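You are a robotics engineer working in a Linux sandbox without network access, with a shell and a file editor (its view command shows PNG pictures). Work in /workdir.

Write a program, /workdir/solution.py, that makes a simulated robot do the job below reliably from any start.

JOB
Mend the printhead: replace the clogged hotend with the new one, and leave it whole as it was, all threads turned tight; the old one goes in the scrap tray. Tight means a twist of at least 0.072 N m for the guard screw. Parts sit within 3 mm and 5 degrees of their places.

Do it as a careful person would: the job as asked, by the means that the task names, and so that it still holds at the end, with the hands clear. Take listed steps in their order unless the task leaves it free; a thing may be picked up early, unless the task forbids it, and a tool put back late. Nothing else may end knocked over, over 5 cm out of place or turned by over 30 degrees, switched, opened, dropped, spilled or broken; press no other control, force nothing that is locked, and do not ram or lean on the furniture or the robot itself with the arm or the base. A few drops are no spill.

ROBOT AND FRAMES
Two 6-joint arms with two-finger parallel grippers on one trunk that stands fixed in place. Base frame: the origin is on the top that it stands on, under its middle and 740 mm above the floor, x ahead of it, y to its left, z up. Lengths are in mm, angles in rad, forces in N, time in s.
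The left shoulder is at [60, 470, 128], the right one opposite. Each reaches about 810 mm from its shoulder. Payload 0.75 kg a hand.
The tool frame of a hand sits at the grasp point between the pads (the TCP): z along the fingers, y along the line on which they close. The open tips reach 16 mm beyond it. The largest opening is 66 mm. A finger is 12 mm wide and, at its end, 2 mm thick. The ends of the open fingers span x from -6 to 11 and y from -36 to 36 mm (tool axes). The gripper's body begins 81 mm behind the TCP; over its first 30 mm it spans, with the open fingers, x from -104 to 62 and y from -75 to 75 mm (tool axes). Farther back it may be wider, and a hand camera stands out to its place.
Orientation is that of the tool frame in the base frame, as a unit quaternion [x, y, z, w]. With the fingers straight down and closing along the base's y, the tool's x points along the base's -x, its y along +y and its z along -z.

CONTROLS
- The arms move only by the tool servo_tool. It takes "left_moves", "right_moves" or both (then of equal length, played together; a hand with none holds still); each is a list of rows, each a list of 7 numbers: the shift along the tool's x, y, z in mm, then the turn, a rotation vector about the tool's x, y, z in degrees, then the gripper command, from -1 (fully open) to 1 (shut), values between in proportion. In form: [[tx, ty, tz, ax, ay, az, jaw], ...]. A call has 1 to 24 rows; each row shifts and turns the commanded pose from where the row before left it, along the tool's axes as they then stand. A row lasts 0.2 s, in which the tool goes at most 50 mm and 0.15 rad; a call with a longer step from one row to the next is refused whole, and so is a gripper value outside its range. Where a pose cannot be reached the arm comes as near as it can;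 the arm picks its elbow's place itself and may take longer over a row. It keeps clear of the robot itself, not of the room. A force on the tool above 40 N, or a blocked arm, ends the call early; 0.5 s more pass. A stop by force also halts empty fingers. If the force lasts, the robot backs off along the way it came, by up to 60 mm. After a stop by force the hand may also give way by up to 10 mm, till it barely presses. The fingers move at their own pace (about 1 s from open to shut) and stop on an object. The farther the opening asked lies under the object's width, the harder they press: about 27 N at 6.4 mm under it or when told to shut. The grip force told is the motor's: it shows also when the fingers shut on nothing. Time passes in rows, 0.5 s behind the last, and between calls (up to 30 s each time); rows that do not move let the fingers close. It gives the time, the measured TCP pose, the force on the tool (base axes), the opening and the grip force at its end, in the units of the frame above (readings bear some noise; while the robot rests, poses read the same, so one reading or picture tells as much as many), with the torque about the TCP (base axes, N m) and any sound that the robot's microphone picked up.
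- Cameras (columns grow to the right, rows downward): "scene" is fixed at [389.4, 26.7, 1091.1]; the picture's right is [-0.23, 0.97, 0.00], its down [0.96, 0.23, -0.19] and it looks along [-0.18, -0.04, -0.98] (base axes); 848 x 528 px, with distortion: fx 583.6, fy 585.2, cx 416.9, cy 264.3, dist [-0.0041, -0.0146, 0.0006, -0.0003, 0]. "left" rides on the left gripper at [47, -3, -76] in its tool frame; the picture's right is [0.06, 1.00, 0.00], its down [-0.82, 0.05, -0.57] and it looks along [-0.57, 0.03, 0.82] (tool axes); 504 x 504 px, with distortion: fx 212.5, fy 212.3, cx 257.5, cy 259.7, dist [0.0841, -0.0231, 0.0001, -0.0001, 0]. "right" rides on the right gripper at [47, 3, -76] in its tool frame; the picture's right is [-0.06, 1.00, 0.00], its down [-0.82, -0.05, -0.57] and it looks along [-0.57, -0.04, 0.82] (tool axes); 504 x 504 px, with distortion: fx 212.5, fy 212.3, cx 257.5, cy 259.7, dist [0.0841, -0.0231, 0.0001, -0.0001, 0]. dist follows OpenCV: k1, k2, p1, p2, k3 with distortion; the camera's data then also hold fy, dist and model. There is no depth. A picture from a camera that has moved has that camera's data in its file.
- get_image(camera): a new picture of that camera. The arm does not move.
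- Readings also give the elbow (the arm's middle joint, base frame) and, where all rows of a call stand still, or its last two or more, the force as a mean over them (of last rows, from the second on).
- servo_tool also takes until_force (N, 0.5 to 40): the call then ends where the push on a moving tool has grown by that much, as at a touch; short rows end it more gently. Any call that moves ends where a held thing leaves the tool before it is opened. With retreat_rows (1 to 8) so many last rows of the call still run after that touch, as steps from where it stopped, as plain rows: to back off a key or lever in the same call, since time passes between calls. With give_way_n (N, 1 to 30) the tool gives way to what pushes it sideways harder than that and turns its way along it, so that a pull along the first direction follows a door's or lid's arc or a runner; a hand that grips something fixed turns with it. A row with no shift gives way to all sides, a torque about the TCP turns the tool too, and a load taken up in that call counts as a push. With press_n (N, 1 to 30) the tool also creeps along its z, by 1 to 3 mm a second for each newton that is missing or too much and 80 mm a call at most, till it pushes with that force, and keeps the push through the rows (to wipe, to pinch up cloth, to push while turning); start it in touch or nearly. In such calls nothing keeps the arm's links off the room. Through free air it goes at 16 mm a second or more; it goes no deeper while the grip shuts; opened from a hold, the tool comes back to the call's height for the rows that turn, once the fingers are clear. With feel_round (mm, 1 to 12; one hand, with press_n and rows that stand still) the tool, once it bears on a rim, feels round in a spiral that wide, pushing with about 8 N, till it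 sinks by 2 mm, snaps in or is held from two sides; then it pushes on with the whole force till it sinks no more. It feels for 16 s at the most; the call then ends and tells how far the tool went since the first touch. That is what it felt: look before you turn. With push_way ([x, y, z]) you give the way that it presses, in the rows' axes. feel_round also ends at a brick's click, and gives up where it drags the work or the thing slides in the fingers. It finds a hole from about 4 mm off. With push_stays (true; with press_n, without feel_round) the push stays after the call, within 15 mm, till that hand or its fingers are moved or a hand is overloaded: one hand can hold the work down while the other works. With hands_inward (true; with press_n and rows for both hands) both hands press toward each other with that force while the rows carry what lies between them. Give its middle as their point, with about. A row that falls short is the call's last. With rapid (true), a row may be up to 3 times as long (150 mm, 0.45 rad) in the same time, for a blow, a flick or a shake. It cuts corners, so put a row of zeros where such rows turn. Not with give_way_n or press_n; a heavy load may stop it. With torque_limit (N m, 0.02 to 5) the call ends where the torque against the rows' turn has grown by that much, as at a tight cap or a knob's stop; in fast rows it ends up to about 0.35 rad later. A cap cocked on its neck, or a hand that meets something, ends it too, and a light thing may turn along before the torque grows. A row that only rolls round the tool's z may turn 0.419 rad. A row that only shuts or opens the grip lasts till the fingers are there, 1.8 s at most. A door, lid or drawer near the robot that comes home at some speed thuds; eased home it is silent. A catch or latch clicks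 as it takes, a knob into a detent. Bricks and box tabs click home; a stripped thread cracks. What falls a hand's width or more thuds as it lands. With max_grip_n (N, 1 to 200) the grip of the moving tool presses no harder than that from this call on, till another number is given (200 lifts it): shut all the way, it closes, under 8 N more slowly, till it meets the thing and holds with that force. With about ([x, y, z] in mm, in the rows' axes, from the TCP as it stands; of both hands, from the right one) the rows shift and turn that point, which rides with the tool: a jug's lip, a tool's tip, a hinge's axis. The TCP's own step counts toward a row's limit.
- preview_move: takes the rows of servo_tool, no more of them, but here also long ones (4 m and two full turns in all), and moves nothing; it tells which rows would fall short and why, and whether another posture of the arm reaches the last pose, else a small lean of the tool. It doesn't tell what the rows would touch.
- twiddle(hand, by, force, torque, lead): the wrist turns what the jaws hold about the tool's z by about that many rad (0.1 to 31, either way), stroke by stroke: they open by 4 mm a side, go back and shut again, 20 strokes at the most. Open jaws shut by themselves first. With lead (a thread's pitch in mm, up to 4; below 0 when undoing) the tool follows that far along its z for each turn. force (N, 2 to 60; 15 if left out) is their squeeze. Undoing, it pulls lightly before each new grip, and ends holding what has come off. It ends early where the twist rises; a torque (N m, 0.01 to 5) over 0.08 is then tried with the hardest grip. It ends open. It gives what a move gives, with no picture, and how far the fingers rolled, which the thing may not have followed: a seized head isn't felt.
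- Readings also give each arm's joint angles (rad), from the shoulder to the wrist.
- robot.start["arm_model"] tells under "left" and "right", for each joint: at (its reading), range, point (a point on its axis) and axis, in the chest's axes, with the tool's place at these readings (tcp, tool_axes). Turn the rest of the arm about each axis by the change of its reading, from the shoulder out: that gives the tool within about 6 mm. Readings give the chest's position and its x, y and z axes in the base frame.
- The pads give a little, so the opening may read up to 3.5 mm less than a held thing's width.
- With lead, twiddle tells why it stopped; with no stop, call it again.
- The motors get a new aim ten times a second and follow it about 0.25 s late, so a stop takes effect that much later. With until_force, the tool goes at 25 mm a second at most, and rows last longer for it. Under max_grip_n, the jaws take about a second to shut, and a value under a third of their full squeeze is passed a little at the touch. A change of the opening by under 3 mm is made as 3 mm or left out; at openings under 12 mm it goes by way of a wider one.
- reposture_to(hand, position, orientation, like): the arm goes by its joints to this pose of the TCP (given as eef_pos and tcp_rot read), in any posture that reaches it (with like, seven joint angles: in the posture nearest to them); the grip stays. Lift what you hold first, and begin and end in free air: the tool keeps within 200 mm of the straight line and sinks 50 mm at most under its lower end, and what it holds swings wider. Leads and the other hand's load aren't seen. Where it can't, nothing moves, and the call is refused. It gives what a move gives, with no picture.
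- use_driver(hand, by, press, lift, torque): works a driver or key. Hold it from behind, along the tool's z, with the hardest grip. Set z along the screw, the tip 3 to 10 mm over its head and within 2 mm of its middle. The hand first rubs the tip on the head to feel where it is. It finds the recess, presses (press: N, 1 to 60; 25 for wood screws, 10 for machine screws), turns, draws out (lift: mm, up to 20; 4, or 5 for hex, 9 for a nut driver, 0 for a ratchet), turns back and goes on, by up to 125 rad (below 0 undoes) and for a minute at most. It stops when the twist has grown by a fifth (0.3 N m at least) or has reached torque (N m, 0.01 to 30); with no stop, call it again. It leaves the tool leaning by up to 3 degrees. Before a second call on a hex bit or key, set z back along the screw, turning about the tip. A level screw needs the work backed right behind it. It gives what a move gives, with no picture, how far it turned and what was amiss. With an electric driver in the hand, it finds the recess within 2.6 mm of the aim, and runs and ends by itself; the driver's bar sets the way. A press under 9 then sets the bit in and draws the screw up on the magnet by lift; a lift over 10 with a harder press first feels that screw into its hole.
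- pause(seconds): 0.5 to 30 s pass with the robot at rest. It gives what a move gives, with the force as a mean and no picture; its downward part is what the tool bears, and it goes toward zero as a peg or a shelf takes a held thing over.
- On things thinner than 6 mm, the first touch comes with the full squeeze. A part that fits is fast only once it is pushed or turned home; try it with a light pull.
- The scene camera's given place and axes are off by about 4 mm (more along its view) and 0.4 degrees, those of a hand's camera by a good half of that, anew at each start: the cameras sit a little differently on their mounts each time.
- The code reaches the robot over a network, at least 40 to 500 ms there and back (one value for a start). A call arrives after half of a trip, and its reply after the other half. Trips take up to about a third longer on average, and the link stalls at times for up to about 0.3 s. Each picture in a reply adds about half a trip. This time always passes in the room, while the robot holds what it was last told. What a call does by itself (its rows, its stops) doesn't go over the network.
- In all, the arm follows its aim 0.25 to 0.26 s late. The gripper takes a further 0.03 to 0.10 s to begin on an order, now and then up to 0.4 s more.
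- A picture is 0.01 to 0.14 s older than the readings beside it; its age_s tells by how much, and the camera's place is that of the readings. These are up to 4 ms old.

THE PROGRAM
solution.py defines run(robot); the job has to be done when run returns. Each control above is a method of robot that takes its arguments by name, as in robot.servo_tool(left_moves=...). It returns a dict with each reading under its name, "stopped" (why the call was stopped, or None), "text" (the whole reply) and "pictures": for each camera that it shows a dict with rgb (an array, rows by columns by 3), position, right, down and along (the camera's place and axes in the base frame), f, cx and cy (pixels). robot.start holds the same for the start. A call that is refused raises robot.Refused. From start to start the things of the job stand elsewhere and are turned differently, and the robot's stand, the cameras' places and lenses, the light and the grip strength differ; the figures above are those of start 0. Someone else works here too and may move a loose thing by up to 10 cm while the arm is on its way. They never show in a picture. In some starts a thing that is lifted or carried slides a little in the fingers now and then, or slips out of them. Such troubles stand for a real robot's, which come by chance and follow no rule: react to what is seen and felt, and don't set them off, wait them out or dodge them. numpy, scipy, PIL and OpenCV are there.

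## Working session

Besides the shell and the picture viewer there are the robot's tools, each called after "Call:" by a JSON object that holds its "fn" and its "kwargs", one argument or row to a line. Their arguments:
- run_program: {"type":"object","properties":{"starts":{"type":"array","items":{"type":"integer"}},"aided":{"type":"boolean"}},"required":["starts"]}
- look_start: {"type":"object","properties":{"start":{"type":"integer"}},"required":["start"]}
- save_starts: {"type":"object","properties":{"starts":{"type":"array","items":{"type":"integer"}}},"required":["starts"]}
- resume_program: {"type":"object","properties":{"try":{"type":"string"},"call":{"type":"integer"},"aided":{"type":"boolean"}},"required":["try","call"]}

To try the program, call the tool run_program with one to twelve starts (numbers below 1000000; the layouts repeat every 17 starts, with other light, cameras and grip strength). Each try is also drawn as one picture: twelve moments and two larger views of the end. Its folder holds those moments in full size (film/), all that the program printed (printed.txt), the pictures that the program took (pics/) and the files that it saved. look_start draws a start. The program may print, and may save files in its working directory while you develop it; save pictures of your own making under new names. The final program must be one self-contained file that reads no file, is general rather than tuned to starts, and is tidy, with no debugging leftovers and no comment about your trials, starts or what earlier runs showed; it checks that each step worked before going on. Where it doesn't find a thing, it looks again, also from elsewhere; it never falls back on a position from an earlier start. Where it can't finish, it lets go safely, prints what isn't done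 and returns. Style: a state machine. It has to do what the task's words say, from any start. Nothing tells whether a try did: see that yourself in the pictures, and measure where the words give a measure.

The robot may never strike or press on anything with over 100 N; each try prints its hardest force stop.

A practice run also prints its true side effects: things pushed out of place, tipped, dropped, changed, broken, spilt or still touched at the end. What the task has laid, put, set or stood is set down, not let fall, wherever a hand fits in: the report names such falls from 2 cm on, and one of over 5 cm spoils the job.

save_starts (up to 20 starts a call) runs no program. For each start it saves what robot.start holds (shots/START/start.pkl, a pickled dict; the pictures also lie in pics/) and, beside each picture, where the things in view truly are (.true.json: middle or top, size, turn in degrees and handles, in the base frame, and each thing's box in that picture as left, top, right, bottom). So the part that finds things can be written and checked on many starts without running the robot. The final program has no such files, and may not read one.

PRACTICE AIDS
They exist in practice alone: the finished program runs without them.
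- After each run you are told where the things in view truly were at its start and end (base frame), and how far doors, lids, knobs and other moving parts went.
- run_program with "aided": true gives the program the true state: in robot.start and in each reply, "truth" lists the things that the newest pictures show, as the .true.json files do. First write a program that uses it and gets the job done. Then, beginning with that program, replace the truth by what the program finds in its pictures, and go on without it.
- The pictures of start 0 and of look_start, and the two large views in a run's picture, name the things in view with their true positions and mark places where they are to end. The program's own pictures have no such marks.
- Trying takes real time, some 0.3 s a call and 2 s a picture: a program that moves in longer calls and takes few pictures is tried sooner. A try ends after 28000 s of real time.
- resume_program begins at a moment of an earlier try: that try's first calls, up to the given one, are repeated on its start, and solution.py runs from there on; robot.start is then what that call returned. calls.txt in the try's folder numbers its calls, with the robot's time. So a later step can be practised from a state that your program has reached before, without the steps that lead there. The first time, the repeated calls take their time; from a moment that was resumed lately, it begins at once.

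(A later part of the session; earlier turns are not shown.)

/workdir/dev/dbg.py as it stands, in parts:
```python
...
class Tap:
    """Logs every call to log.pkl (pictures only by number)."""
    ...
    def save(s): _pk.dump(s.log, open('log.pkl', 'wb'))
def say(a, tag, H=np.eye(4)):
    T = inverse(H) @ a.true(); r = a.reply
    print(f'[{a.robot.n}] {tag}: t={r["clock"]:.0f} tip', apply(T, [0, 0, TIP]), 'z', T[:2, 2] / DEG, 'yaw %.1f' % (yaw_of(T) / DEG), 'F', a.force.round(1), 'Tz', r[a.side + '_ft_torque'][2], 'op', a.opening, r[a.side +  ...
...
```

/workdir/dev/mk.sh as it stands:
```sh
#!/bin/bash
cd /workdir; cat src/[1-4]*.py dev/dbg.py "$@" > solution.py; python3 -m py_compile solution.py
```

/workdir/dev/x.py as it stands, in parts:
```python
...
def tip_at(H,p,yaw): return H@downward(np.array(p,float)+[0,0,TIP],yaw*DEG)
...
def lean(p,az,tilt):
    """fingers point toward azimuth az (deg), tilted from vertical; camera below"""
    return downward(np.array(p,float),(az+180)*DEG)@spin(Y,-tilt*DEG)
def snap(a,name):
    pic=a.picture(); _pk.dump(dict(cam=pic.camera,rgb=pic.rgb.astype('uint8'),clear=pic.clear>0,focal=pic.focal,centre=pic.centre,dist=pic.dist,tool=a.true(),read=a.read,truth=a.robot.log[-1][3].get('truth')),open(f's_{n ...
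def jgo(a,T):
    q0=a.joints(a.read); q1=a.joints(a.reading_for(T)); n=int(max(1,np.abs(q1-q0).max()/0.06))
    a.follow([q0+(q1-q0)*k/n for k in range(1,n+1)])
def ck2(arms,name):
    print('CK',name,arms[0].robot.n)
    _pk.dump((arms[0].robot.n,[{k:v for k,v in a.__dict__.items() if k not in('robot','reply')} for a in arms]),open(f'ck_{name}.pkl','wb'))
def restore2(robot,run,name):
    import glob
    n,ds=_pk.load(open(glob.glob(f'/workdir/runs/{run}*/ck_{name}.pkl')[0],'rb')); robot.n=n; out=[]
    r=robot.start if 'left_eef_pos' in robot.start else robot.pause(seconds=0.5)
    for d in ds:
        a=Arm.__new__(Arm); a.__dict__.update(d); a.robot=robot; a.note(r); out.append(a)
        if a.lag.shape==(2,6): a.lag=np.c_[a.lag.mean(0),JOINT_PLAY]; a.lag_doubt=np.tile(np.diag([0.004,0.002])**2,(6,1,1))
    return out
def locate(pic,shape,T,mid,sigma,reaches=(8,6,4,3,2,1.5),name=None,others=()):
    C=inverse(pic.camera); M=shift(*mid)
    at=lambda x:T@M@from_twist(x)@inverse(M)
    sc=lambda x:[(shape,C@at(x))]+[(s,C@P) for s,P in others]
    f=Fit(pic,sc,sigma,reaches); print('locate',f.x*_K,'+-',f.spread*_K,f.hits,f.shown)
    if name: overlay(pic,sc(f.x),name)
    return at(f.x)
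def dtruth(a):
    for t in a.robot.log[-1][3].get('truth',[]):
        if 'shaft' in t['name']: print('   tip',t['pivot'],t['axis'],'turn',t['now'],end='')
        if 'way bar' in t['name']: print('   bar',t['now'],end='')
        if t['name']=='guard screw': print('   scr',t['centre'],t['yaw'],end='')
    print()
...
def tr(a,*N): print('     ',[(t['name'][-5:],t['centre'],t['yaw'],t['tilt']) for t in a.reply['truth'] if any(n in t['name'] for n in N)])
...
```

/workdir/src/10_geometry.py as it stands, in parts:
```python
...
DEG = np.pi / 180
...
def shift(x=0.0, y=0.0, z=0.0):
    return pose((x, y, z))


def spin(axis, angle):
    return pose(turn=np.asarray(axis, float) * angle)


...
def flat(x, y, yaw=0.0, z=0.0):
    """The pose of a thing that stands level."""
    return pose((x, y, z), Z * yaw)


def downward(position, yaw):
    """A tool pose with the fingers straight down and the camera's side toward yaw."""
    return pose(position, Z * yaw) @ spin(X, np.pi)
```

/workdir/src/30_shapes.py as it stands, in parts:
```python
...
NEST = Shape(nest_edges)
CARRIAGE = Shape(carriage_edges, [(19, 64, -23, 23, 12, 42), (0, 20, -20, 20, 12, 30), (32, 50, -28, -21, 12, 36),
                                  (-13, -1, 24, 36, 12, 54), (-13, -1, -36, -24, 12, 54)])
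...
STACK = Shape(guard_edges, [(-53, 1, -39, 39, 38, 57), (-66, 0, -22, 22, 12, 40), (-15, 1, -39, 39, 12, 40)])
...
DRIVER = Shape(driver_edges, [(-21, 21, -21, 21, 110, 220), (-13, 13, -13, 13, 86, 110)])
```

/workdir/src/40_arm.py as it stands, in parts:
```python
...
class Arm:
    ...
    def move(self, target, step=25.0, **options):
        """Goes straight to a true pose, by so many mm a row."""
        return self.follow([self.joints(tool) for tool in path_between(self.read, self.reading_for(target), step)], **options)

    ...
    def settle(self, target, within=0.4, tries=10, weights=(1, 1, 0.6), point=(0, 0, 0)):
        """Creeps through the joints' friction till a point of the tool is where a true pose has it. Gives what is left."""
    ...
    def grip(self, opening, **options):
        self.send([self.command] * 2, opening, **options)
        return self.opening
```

View /tmp/a.png

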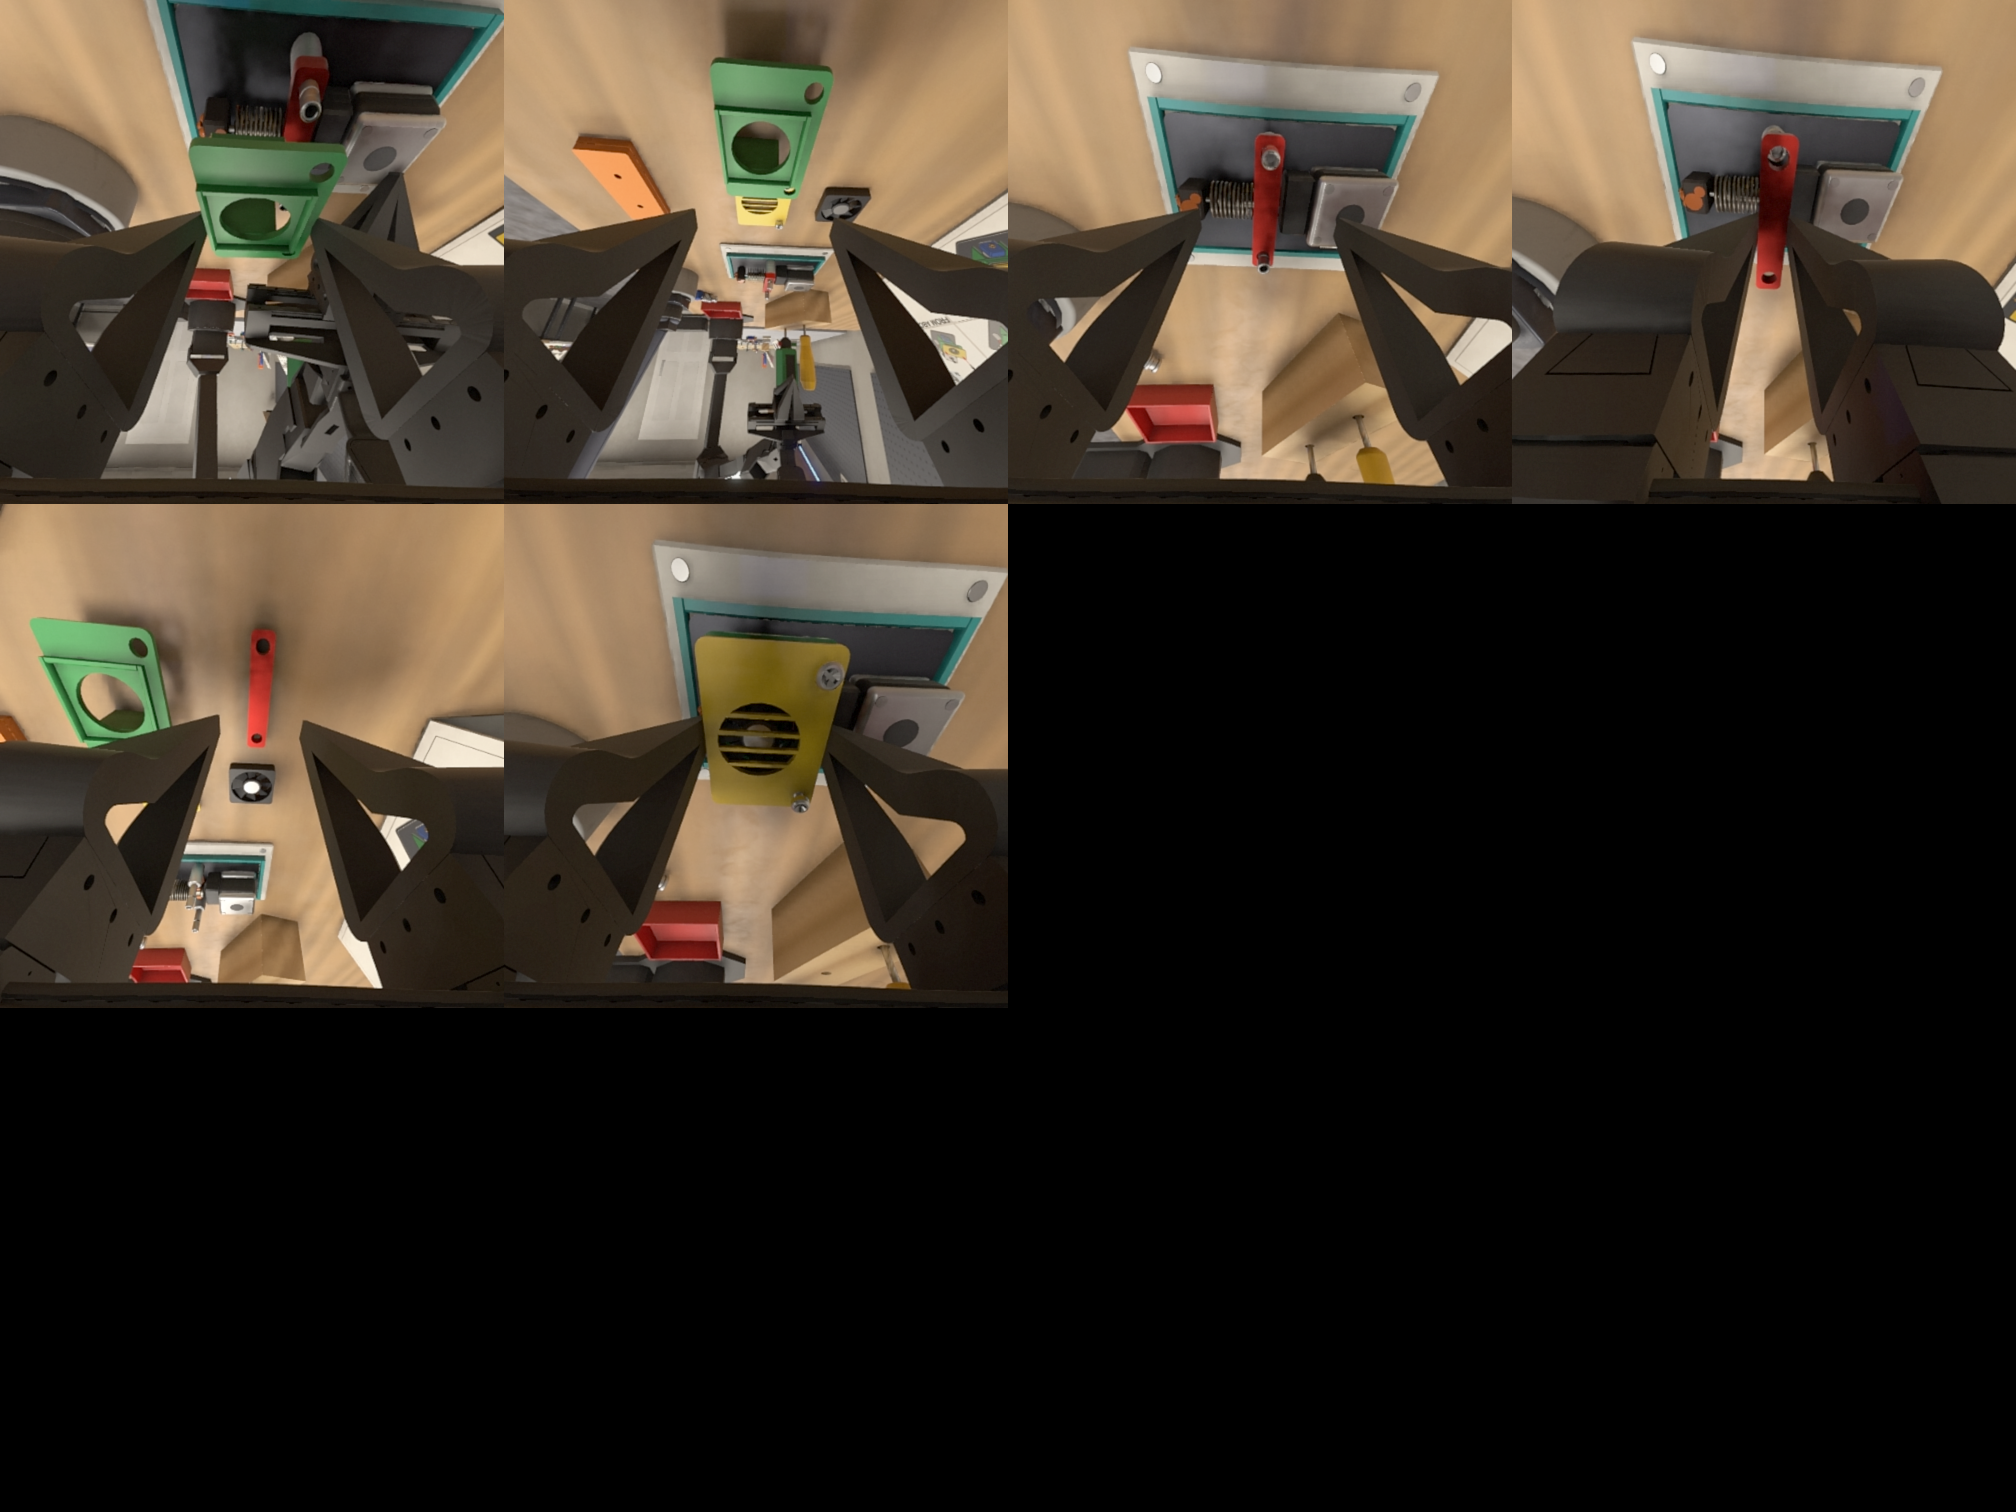

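```bash
cd /workdir && cat dev/e6.py dev/e7.py dev/e8.py dev/e9.py dev/e10.py; cat runs/014_start2/printed.txt | cut -c1-200
```

```text
def run(robot):
    robot=Tap(robot); H=flat(188,70)
    try:
        a=restore(robot,'007','g0'); S=[NEST,CARRIAGE,STACK]
        def sy(): return [t['yaw'] for t in a.reply['truth'] if t['name']=='guard screw' and t['centre'][1]>70][0]
        a.grip(17); a.picture()
        for op,dx,P in ((0,3.8,15),(0,3.8,28),(4,0,25),(6,0,25),(6,3.8,25),(7.5,0,25),(7.5,2,25)):
          for L in (.06,.1):
            T=tip_at(H,(-7,30,63),110)@shift(-dx,0,0)
            a.move(T,opening=op); a.grip(op); a.settle(T,0.4); o=a.opening
            a.send([a.command]*10,press_n=P); say(a,'pressed',H)
            y0=yaw_of(a.true())/DEG; s0=sy(); c=a.command
            ok=a.send([c@shift(dx,0,0)@spin(Z,k*8*DEG)@shift(-dx,0,0) for k in range(1,8)],torque_limit=L,press_n=P)
            print(op,dx,P,'L',L,'wrist',round(wrap(yaw_of(a.true())-y0*DEG)/DEG),'screw',s0,sy(),(a.reply['stopped'] or '')[:58],a.reply.get('sound'),o,a.opening,a.reply['left_ft_torque'][2],apply(inverse(H)@a.true(),[dx,0,TIP]))
            if L==.06 and op==0 and P==15: print(a.reply['text'][-300:])
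            a.send([a.command],until_force=40); a.command=a.read; a.send([a.read@shift(0,0,-15)])
            if ok: break
    finally: robot.save()
def run(robot):
    robot=Tap(robot); H=flat(188,70); S=[NEST,CARRIAGE,STACK]
    try:
        a,b=restore2(robot,'014','pre')
        D=flat(246.5,-191,-21*DEG,6); sg=[5,5,3,.01,.01,.05]
        D=locate(b.picture(),DRIVER,D,(0,0,160),sg)
        G=lean((0,0,146),90,40)
        b.move(D@G@shift(0,0,-35)); b.settle(D@G@shift(0,0,-35),1)
        D=locate(b.picture(),DRIVER,D,(0,0,160),sg,name='o1.png')
        b.move(D@G); b.settle(D@G,.6); D=locate(snap(b,'open'),DRIVER,D,(0,0,160),sg); say(b,'at')
        b.grip(0); say(b,'grip'); D=locate(snap(b,'shut'),DRIVER,D,(0,0,160),sg,name='o2.png'); dtruth(b)
        held=inverse(b.true())@D; home=b.read
        for z in (20,45,80):
            b.move(shift(0,0,z)@D@inverse(held),10); say(b,'lift'); dtruth(b)
        D2=locate(snap(b,'up'),DRIVER,b.true()@held,(0,0,160),[2,2,3,.03,.03,.02],name='o3.png'); held=inverse(b.true())@D2
        W=flat(181,40,-12*DEG,80)
        b.move(shift(0,0,30)@W@inverse(held)); b.move(W@inverse(held)); print(b.settle(W@inverse(held))); say(b,'over'); snap(b,'over'); dtruth(b)
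        for k,(az,t) in enumerate(((-60,20),(-120,20))):
            jgo(a,lean((181-130*np.cos(az*DEG),40-130*np.sin(az*DEG),130),az,t)); pic=look(a,H,S); snap(a,f'n{k}')
            D3=locate(pic,DRIVER,W,(0,0,160),[4,4,4,.03,.03,.03],name=f'n{k}.png'); print(D3[:3,3],D3[:3,2]); dtruth(a)
        b.held=held; b.home=home; ck2([a,b],'over')
    finally: robot.save(); _pk.dump(GAPS,open('gaps.pkl','wb'))
def run(robot):
    robot=Tap(robot); H=flat(188,70); S=[NEST,CARRIAGE,STACK]
    try:
        a,b=restore2(robot,'015','over'); a.picture(); held=b.held
        for z in (66,60):
            W=flat(182,42.5,-12*DEG,z); b.move(W@inverse(held),5); print(b.settle(W@inverse(held))); dtruth(b)
        snap(b,'at'); snap(a,'n'); ck2([a,b],'at')
        def st(): 
            T=b.true()@held; print('   est tip',T[:3,3],T[:2,2]/DEG,'F',b.force,'gap',wrap(b.joints(b.command)-b.joints(b.read))*1e3,b.reply.get('sound'),b.reply['stopped'],'t',b.reply['clock']); dtruth(b)
        st()
        for k in range(14):
            b.send([shift(0,0,-2)@b.command]); st()
        b.send([shift(0,0,40)@b.command]); st()
    finally: robot.save(); _pk.dump(GAPS,open('gaps.pkl','wb'))
def run(robot):
    robot=Tap(robot); H=flat(188,70); S=[NEST,CARRIAGE,STACK]
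    try:
        a,b=restore2(robot,'015','over'); held=b.held
        W=flat(181,40,-12*DEG,100); b.move(W@inverse(held)); D=b.true()@held
        N=pose((4,-5,109))@lean((0,0,0),-90,70)@spin(Z,-11*DEG)@shift(-3.8,0,-16)
        jgo(a,D@N@shift(0,0,-60)); say(a,'pre'); print(a.joints(a.read))
        D=locate(snap(a,'p'),DRIVER,D,(0,0,160),[5,5,5,.03,.03,.03],name='o1.png')
        a.move(D@N@shift(0,0,-30)); a.settle(D@N@shift(0,0,-30),.8)
        D=locate(snap(a,'q'),DRIVER,D,(0,0,160),[2,2,2,.02,.02,.02],name='o2.png')
        a.move(D@N); a.settle(D@N,.8); snap(a,'r'); dtruth(a); ck2([a,b],'bar')
        for f in (4,8,15,200):
            a.grip(0,max_grip_n=f); say(a,'squeeze'); dtruth(a)
            if a.opening<46: break
        snap(a,'s'); a.grip(66,max_grip_n=200); snap(a,'t'); dtruth(a); a.move(D@N@shift(0,0,-60))
        D2=locate(snap(b,'up'),DRIVER,b.true()@held,(0,0,160),[2,2,3,.03,.03,.02],name='o3.png'); b.held=inverse(b.true())@D2
        jgo(a,lean((181+130*.5,40+130*.87,130),-120,20)); ck2([a,b],'sw')
    finally: robot.save(); _pk.dump(GAPS,open('gaps.pkl','wb'))
def run(robot):
    robot=Tap(robot); H=flat(188,70); S=[NEST,CARRIAGE,STACK]
    try:
        a,b=restore2(robot,'016','at'); a.picture(); held=b.held
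        def st(F=0): 
            T=b.true()@held; print(F,'est',T[:3,3].round(1),(T[:2,2]/DEG).round(1),'F',b.force,b.reply.get('sound') or '',b.reply['stopped'] or '',b.reply['clock'],end=''); dtruth(b)
        st()
        press(b,[4,8,12,15,18,20,22,22,22,22,22,22,22,22,22,22,22,22],st)
        snap(a,'n'); ck2([a,b],'out')
        T=b.true()
        for z in (0,3,8,15,30): b.move(shift(0,0,z)@T,4); st()
        snap(a,'m'); ck2([a,b],'up')
    finally: robot.save(); _pk.dump(GAPS,open('gaps.pkl','wb'))
True [ 1.3  -0.64 -4.9 ]
[5] look [-3.85  3.24  0.32 -1.74 -0.75  1.4 ] +- [0.18 0.31 0.2  0.14 0.08 0.07] [79 16 58] [94 16 58]
[7] look [ 0.04 -0.22 -0.14 -0.07 -0.3  -0.09] +- [0.24 0.23 0.19 0.12 0.12 0.07] [82 16 52] [100  16  52]
[9] look [ 0.46  0.06 -0.12 -0.08 -0.34 -0.01] +- [0.22 0.21 0.15 0.13 0.12 0.07] [74 16 56] [82 16 58]
[-0.    0.   -0.   -0.02  0.02 -0.02  0.98 -1.32  0.06  0.    0.   -0.  ]
True [ 5.47  2.11 -0.48]
[18] look [ 3.13 -2.28 -0.93 -0.46  1.81 -1.55] +- [0.65 0.81 0.45 0.22 0.2  0.13] [108  16  50] [123  16  58]
[21] look [ 1.76 -2.2  -0.24 -0.79 -0.16 -0.2 ] +- [0.33 0.39 0.29 0.16 0.16 0.1 ] [89 11 51] [106  11  58]
[24] look [-0.01  0.49  0.02  0.29 -0.03  0.25] +- [0.38 0.6  0.49 0.24 0.21 0.17] [78 16 56] [82 16 58]
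[-0.   -0.    0.    0.01  0.03 -0.03  5.26  0.52  1.03 -0.    0.    0.  ]
[ WARN:0@29.724] global loadsave.cpp:1063 imwrite_ Unsupported depth image for selected encoder is fallbacked to CV_8U.
CK pre 44
```

```bash
cd /workdir && cat runs/017_start2/printed.txt | cut -c1-220; cat > /tmp/v.py <<'E'
from PIL import Image
import glob
F=['/workdir/runs/%s.png'%n for n in('015_start2/s_open','016_start2/s_at','016_start2/s_n','017_start2/s_q','017_start2/s_s','017_start2/s_t')]
W=Image.new('RGB',(504*3,504*2))
for i,f in enumerate(F): W.paste(Image.open(f).point(lambda v:int(255*(v/255)**.75)),(504*(i%3),504*(i//3)))
W.save('/tmp/a.png')
E
python3 /tmp/v.py
```

```text
[86] pre: t=115 tip [196.5   88.25 229.57] z [-11.06 -52.73] yaw 108.7 F [ 5.2 -4.6  0.2] Tz -0.12 op 66.0 0.0  
[ 0.8  -0.26  2.28  1.49  0.87 -1.66]
locate [ 0.54 -3.45  2.04  2.76  0.38  2.43] +- [0.24 0.36 0.09 0.39 0.14 0.85] [111] [125]
locate [ 0.1   0.95  0.59 -0.77  0.02 -0.2 ] +- [0.17 0.23 0.11 0.24 0.13 0.6 ] [95] [118]
   scr [181.0, 100.0, 54.0] -90.0   scr [181.0, 40.0, 54.0] -90.0   bar -5.0   tip [180.0, 40.0, 99.0] [0.0, 0.0, 1.0] turn -0.0
CK bar 92
[93] squeeze: t=124 tip [181.97  31.19 212.58] z [ -9.16 -52.36] yaw 107.5 F [-2.1  4.9 -0.5] Tz -0.21 op 47.6 2.4  
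   scr [181.0, 100.0, 54.0] -90.0   scr [181.0, 40.0, 54.0] -90.0   bar 5.0   tip [184.0, 38.0, 100.0] [0.0, 0.0, 1.0] turn -0.0
[94] squeeze: t=125 tip [182.48  30.95 213.03] z [ -9.1  -52.42] yaw 106.5 F [-1.5  3.7  1.2] Tz 0.07 op 46.8 7.8  
   scr [181.0, 100.0, 54.0] -90.0   scr [181.0, 40.0, 54.0] -90.0   bar 5.0   tip [184.0, 38.0, 100.0] [0.0, 0.0, 1.0] turn -0.0
[95] squeeze: t=126 tip [182.51  30.81 213.09] z [ -8.96 -52.49] yaw 106.4 F [-2.3  2.8  0.2] Tz 0.05 op 46.8 12.4  
   scr [181.0, 100.0, 54.0] -90.0   scr [181.0, 40.0, 54.0] -90.0   bar 5.0   tip [184.0, 38.0, 100.0] [0.0, 0.0, 1.0] turn -0.0
[96] squeeze: t=127 tip [182.79  30.83 212.86] z [ -9.03 -52.46] yaw 106.5 F [-2.4  2.8  0. ] Tz 0.12 op 46.3 32.8  
   scr [181.0, 100.0, 54.0] -90.0   scr [181.0, 40.0, 54.0] -90.0   bar 5.0   tip [184.0, 38.0, 100.0] [0.0, 0.0, 1.0] turn -0.0
   scr [181.0, 100.0, 54.0] -90.0   scr [181.0, 40.0, 54.0] -90.0   bar 5.0   tip [184.0, 39.0, 100.0] [0.0, 0.0, 1.0] turn -0.0
locate [-0.13 -0.11 -0.15 -0.1   0.03 -0.11] +- [0.13 0.1  0.07 0.2  0.08 0.49] [52] [66]
CK sw 103
```

View /tmp/a.png

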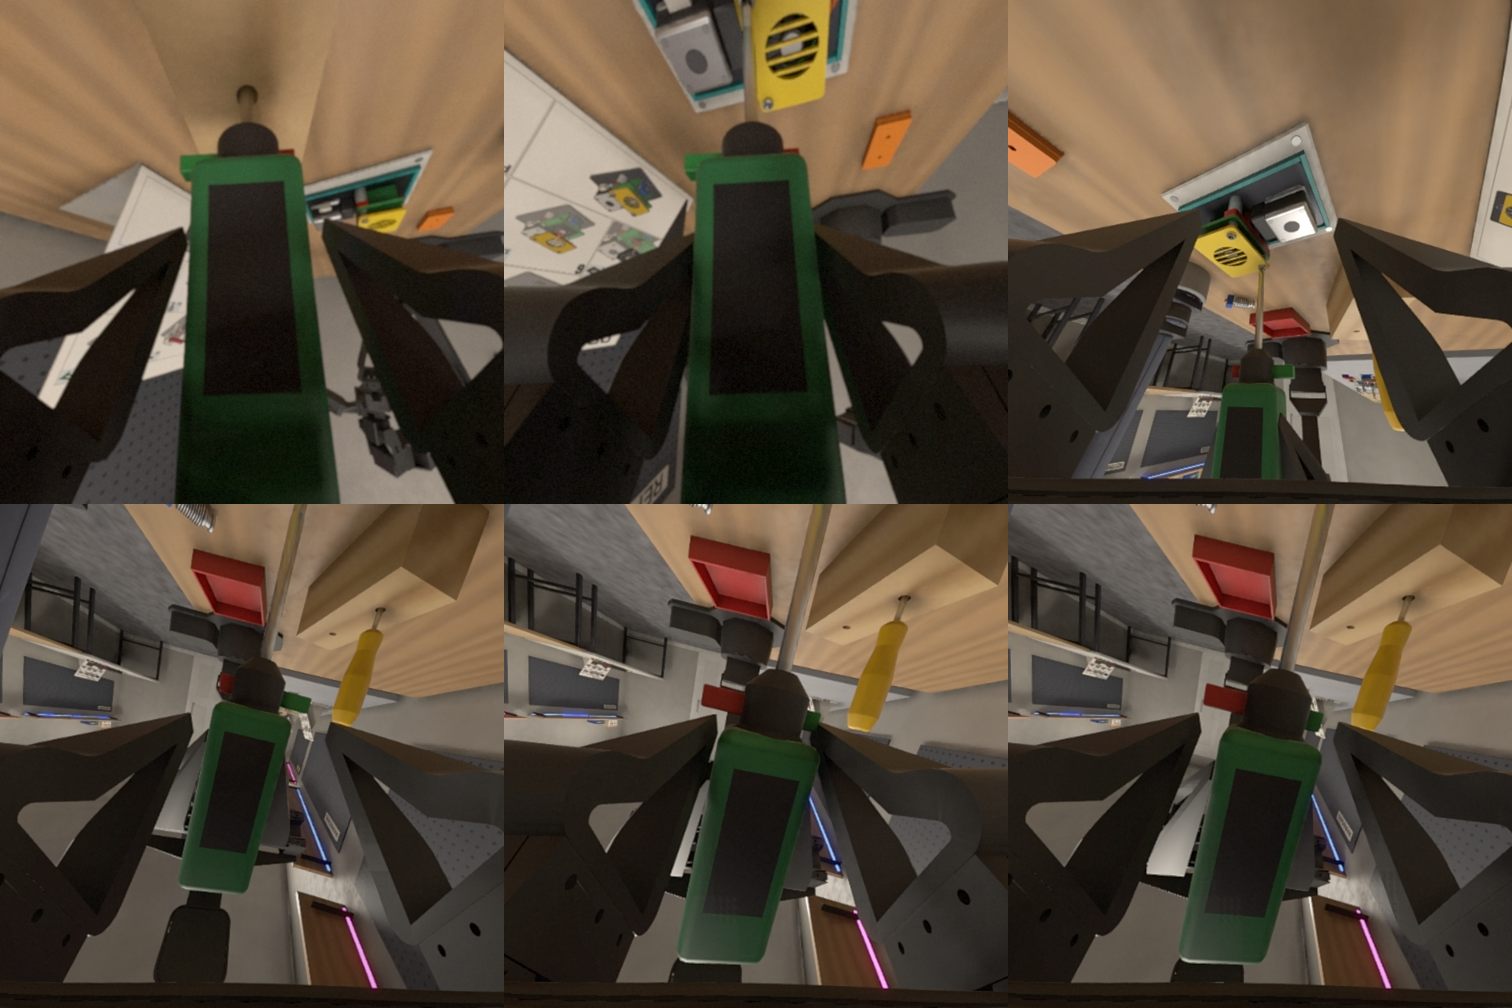

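```bash
cd /workdir && cat > dev/e29.py <<'E'
def run(robot):
    robot=Tap(robot); H=flat(188,70); S=[NEST,CARRIAGE,STACK]
    try:
        a,b=restore2(robot,'014','pre')
        D=flat(246.5,-191,-21*DEG,6); sg=[5,5,3,.01,.01,.05]
        D=locate(snap(b,'d0'),DRIVER,D,(0,0,160),sg)
        for side in (1,-1):
            N=shift(3*side,-2,108)@spin(Y,side*12*DEG)@lean((0,0,0),90,50)@shift(-3.8,0,-16)
            b.move(D@N@shift(0,0,-45)); b.settle(D@N@shift(0,0,-45),1,3); D=locate(snap(b,f'd1{side}'),DRIVER,D,(0,0,160),sg)
            b.move(D@N,10); b.settle(D@N,.8,4); snap(b,f'd2{side}')
            b.grip(0,max_grip_n=6); say(b,'sq'); dtruth(b); snap(b,f'd3{side}'); tr(b,'electric','block')
            b.grip(66,max_grip_n=200); b.move(D@N@shift(0,0,-45)); snap(b,f'd4{side}'); dtruth(b)
        b.move(D@lean((0,0,146),90,40)@shift(0,0,-120)); snap(b,'d5')
        jgo(b,downward((100,-250,200),-90*DEG)); snap(b,'t0')
        jgo(b,downward((68,-240,90),-90*DEG)); snap(b,'t1'); tr(b,'tray')
        P=flat(41,-123,-43*DEG,-12)@shift(32,0,0)
        jgo(b,tip_at(P,(-29,0,130),0)); snap(b,'h0')
        jgo(b,tip_at(P,(-29,0,60),0)); snap(b,'h1')
        jgo(b,tip_at(P,(-29,0,60),-90)); snap(b,'h2')
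        jgo(b,tip_at(P,(-29,0,60),-180)); snap(b,'h3'); tr(b,'new')
        G=tip_at(P,(-29,0,18),-180)@shift(-3.8,0,0); b.move(shift(0,0,20)@G,opening=40); b.move(G,5); b.settle(G,.5,3); snap(b,'h4'); b.grip(0); snap(b,'h5'); b.move(shift(0,0,40)@G); snap(b,'h6'); tr(b,'new'); say(b,'up')
        ck2([a,b],'new')
    finally: robot.save()
E
dev/mk.sh dev/x.py dev/e29.py
```

```text
(no output)
```

Call:
{"fn": "resume_program", "kwargs": {
  "try": "014_start2",
  "call": 44,
  "aided": true
}}

```text
start 2: the program crashed; ended at 75 s after 7 calls; force stops 0; side effects: ph drivers power is still touched; ph drivers power/way is still touched; picture: runs/041_start2/film.png
truly, at the start (base frame, mm): new hotend middle [41.0, -123.0, 11.0], turned -133.0 degrees; neck clamp middle [181.0, 70.0, 35.0], turned -90.0 degrees; fan duct middle [162.0, 70.0, 29.0], turned -90.0 degrees; small fan middle [159.0, 70.0, 49.0], turned -90.0 degrees; fan guard middle [162.0, 70.0, 53.0], turned -90.0 degrees; guard screw middle [181.0, 40.0, 54.0], turned -90.0 degrees; clogged hotend middle [156.0, 70.0, 23.0], turned -90.0 degrees; scrap tray top [68.0, -275.0, 4.0], turned -90.0 degrees; electric cross screwdriver middle [247.0, -191.0, 159.0], turned -111.0 degrees; cross screwdriver middle [276.0, -113.0, 101.0], turned -111.0 degrees; way bar (green end pushed in: it drives in; red: o middle [252.0, -193.0, 108.0], slid to -5.0 (shut -5.0, open 5.0); leaflet middle [482.0, 96.0, 133.0], turned -84.0 degrees; tool block middle [261.0, -151.0, 35.0], turned -111.0 degrees; printhead carriage middle [188.0, 70.0, 30.0], turned -90.0 degrees; scrap tray middle [68.0, -275.0, 13.0], turned -90.0 degrees
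truly, at the end (base frame, mm): new hotend middle [41.0, -123.0, 11.0], turned -133.0 degrees; neck clamp middle [181.0, 70.0, 35.0], turned -90.0 degrees; fan duct middle [162.0, 70.0, 29.0], turned -90.0 degrees; small fan middle [159.0, 70.0, 49.0], turned -90.0 degrees; fan guard middle [162.0, 70.0, 53.0], turned -90.0 degrees; guard screw middle [181.0, 100.0, 54.0], turned -90.0 degrees; guard screw middle [181.0, 40.0, 54.0], turned -90.0 degrees; clogged hotend middle [156.0, 70.0, 23.0], turned -90.0 degrees; scrap tray top [68.0, -275.0, 4.0], turned -90.0 degrees; way bar (green end pushed in: it drives in; red: o middle [243.0, -189.0, 109.0], slid to 5.0 (shut -5.0, open 5.0); electric cross screwdriver middle [250.0, -189.0, 159.0], turned -103.0 degrees; electric cross screwdriver shaft middle [246.0, -191.0, 55.0], turned to -0.0 degrees (shut 0.0, open 360.0); cross screwdriver middle [276.0, -113.0, 101.0], turned -111.0 degrees; tool block middle [261.0, -151.0, 35.0], turned -111.0 degrees; scrap tray middle [68.0, -275.0, 13.0], turned -90.0 degrees; screw block middle [48.0, 240.0, 7.0], turned -90.0 degrees
truly, parts that move: way bar (green end pushed in: it drives in; red: o slides from -5 (shut) to 5 (open) mm: -5 at the start, -5 to 5 on the way, 5 at the end; electric cross screwdriver shaft turns from 0 (shut) to 360 (open) degrees: -0 at the start, -0 to -0 on the way, -0 at the end
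locate [ 0.34  4.49 -0.03  0.24  0.58  0.2 ] +- [0.25 0.28 0.11 0.39 0.13 0.87] [99] [104]
locate [-0.49 -0.39  1.13 -0.05 -0.14 -0.47] +- [0.18 0.19 0.09 0.31 0.1  0.68] [100] [104]
[50] sq: t=75 tip [ 248.98 -185.55  118.62] z [ 8.06 44.1 ] yaw -125.7 F [-4.8 -3.9 -0.2] Tz -0.19 op 45.5 4.0  
   scr [181.0, 100.0, 54.0] -90.0   scr [181.0, 40.0, 54.0] -90.0   bar 5.0   tip [245.0, -191.0, 6.0] [0.03, 0.01, 1.0] turn -0.0
Traceback (most recent call last):
  File "solution.py", line 740, in run
    b.grip(0,max_grip_n=6); say(b,'sq'); dtruth(b); snap(b,f'd3{side}'); tr(b,'electric','block')
                                                                         ~~^^^^^^^^^^^^^^^^^^^^^^
  File "solution.py", line 722, in tr
    def tr(a,*N): print('     ',[(t['name'][-5:],t['centre'],t['yaw'],t['tilt']) for t in a.reply['truth'] if any(n in t['name'] for n in N)])
                                                             ~^^^^^^^
KeyError: 'yaw'
```

```bash
cd /workdir && sed -i "s/t\['centre'\],t\['yaw'\],t\['tilt'\]) for t in a.reply\['truth'\] if any/t['centre'],t.get('yaw'),t.get('tilt')) for t in a.robot.log[-1][3]['truth'] if 'centre' in t and any/" dev/x.py && dev/mk.sh dev/x.py dev/e29.py
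```

```text
(no output)
```

Call:
{"fn": "resume_program", "kwargs": {
  "try": "014_start2",
  "call": 44,
  "aided": true
}}

```text
start 2: the program ran to its end; ended at 126 s after 54 calls; force stops 0; side effects: ph hot end is still touched; picture: runs/042_start2/film.png
truly, at the start (base frame, mm): new hotend middle [41.0, -123.0, 11.0], turned -133.0 degrees; neck clamp middle [181.0, 70.0, 35.0], turned -90.0 degrees; fan duct middle [162.0, 70.0, 29.0], turned -90.0 degrees; small fan middle [159.0, 70.0, 49.0], turned -90.0 degrees; fan guard middle [162.0, 70.0, 53.0], turned -90.0 degrees; guard screw middle [181.0, 40.0, 54.0], turned -90.0 degrees; clogged hotend middle [156.0, 70.0, 23.0], turned -90.0 degrees; scrap tray top [68.0, -275.0, 4.0], turned -90.0 degrees; electric cross screwdriver middle [247.0, -191.0, 159.0], turned -111.0 degrees; cross screwdriver middle [276.0, -113.0, 101.0], turned -111.0 degrees; way bar (green end pushed in: it drives in; red: o middle [252.0, -193.0, 108.0], slid to -5.0 (shut -5.0, open 5.0); leaflet middle [482.0, 96.0, 133.0], turned -84.0 degrees; tool block middle [261.0, -151.0, 35.0], turned -111.0 degrees; printhead carriage middle [188.0, 70.0, 30.0], turned -90.0 degrees; scrap tray middle [68.0, -275.0, 13.0], turned -90.0 degrees
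truly, at the end (base frame, mm): new hotend middle [40.0, -125.0, 50.0], turned -133.0 degrees; neck clamp middle [181.0, 70.0, 35.0], turned -90.0 degrees; fan duct middle [162.0, 70.0, 29.0], turned -90.0 degrees; small fan middle [159.0, 70.0, 49.0], turned -90.0 degrees; fan guard middle [162.0, 70.0, 53.0], turned -90.0 degrees; guard screw middle [181.0, 100.0, 54.0], turned -90.0 degrees; guard screw middle [181.0, 40.0, 54.0], turned -90.0 degrees; clogged hotend middle [156.0, 70.0, 23.0], turned -90.0 degrees; scrap tray top [68.0, -275.0, 4.0], turned -90.0 degrees; scrap tray middle [68.0, -275.0, 13.0], turned -90.0 degrees; way bar (green end pushed in: it drives in; red: o middle [242.0, -192.0, 109.0], slid to 5.0 (shut -5.0, open 5.0); tool block middle [261.0, -151.0, 35.0], turned -111.0 degrees; electric cross screwdriver middle [247.0, -188.0, 159.0], turned -50.0 degrees; cross screwdriver middle [276.0, -113.0, 101.0], turned -111.0 degrees; printhead carriage middle [188.0, 70.0, 30.0], turned -90.0 degrees; leaflet middle [482.0, 96.0, 133.0], turned -84.0 degrees
truly, parts that move: way bar (green end pushed in: it drives in; red: o slides from -5 (shut) to 5 (open) mm: -5 at the start, -5 to 5 on the way, 5 at the end; electric cross screwdriver shaft turns from 0 (shut) to 360 (open) degrees: -0 at the start, -0 to -0 on the way, -0 at the end
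locate [ 0.22  4.28 -0.14  0.07  0.56  0.59] +- [0.26 0.28 0.12 0.38 0.13 0.92] [103] [104]
locate [ 0.82 -1.4   1.24  0.11 -0.09 -4.91] +- [0.06 0.29 0.14 0.37 0.1  0.25] [102] [118]
[54] sq: t=78 tip [ 247.7  -187.47  116.22] z [11.06 43.23] yaw -129.2 F [ 0.2 -0.1  3. ] Tz 0.05 op 44.2 7.4  
   scr [181.0, 100.0, 54.0] -90.0   scr [181.0, 40.0, 54.0] -90.0   bar 5.0   tip [245.0, -191.0, 6.0] [0.02, 0.01, 1.0] turn -0.0
      [('river', [249.0, -189.0, 159.0], -104.0, 2), ('shaft', [247.0, -191.0, 55.0], None, None), ('block', [261.0, -151.0, 35.0], -111.0, 0), ('block', [48.0, 240.0, 7.0], -90.0, 0)]
   scr [181.0, 100.0, 54.0] -90.0   scr [181.0, 40.0, 54.0] -90.0   bar 5.0   tip [245.0, -191.0, 6.0] [0.02, 0.01, 1.0] turn -0.0
locate [ 2.18  2.68 -0.78 -0.38  0.16 10.77] +- [0.06 0.18 0.09 0.3  0.13 0.23] [111] [118]
[68] sq: t=91 tip [ 247.77 -187.17  115.65] z [17.82 40.41] yaw -92.4 F [2.6 2.4 0.7] Tz 0.17 op 53.3 6.3  
   scr [181.0, 100.0, 54.0] -90.0   scr [181.0, 40.0, 54.0] -90.0   bar 5.0   tip [245.0, -192.0, 6.0] [0.01, 0.02, 1.0] turn -0.0
      [('river', [247.0, -188.0, 159.0], -50.0, 1), ('shaft', [246.0, -190.0, 55.0], None, None), ('block', [261.0, -151.0, 35.0], -111.0, 0)]
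   scr [181.0, 100.0, 54.0] -90.0   scr [181.0, 40.0, 54.0] -90.0   bar 5.0   tip [245.0, -192.0, 6.0] [0.01, 0.02, 1.0] turn -0.0
      [(' tray', [68.0, -275.0, 13.0], -90.0, 0)]
      [('otend', [41.0, -123.0, 11.0], -133.0, 0)]
      [('otend', [40.0, -125.0, 50.0], -133.0, 0)]
[98] up: t=126 tip [  46.05 -129.96   44.03] z [-0.1  -0.62] yaw 136.9 F [ 0.8  0.1 -6.2] Tz -0.17 op 20.8 32.6  
CK new 98
```

```bash
cd /workdir && cat > /tmp/v.py <<'E'
from PIL import Image
import glob
F=['/workdir/runs/042_start2/s_%s.png'%n for n in('d11','d31','d41','d3-1','d5','t0','t1','h0','h1','h2','h3','h6')]
W=Image.new('RGB',(504*4,504*3))
for i,f in enumerate(F): W.paste(Image.open(f).point(lambda v:int(255*(v/255)**.75)),(504*(i%4),504*(i//4)))
W.save('/tmp/a.png')
E
python3 /tmp/v.py
```

```text
(no output)
```

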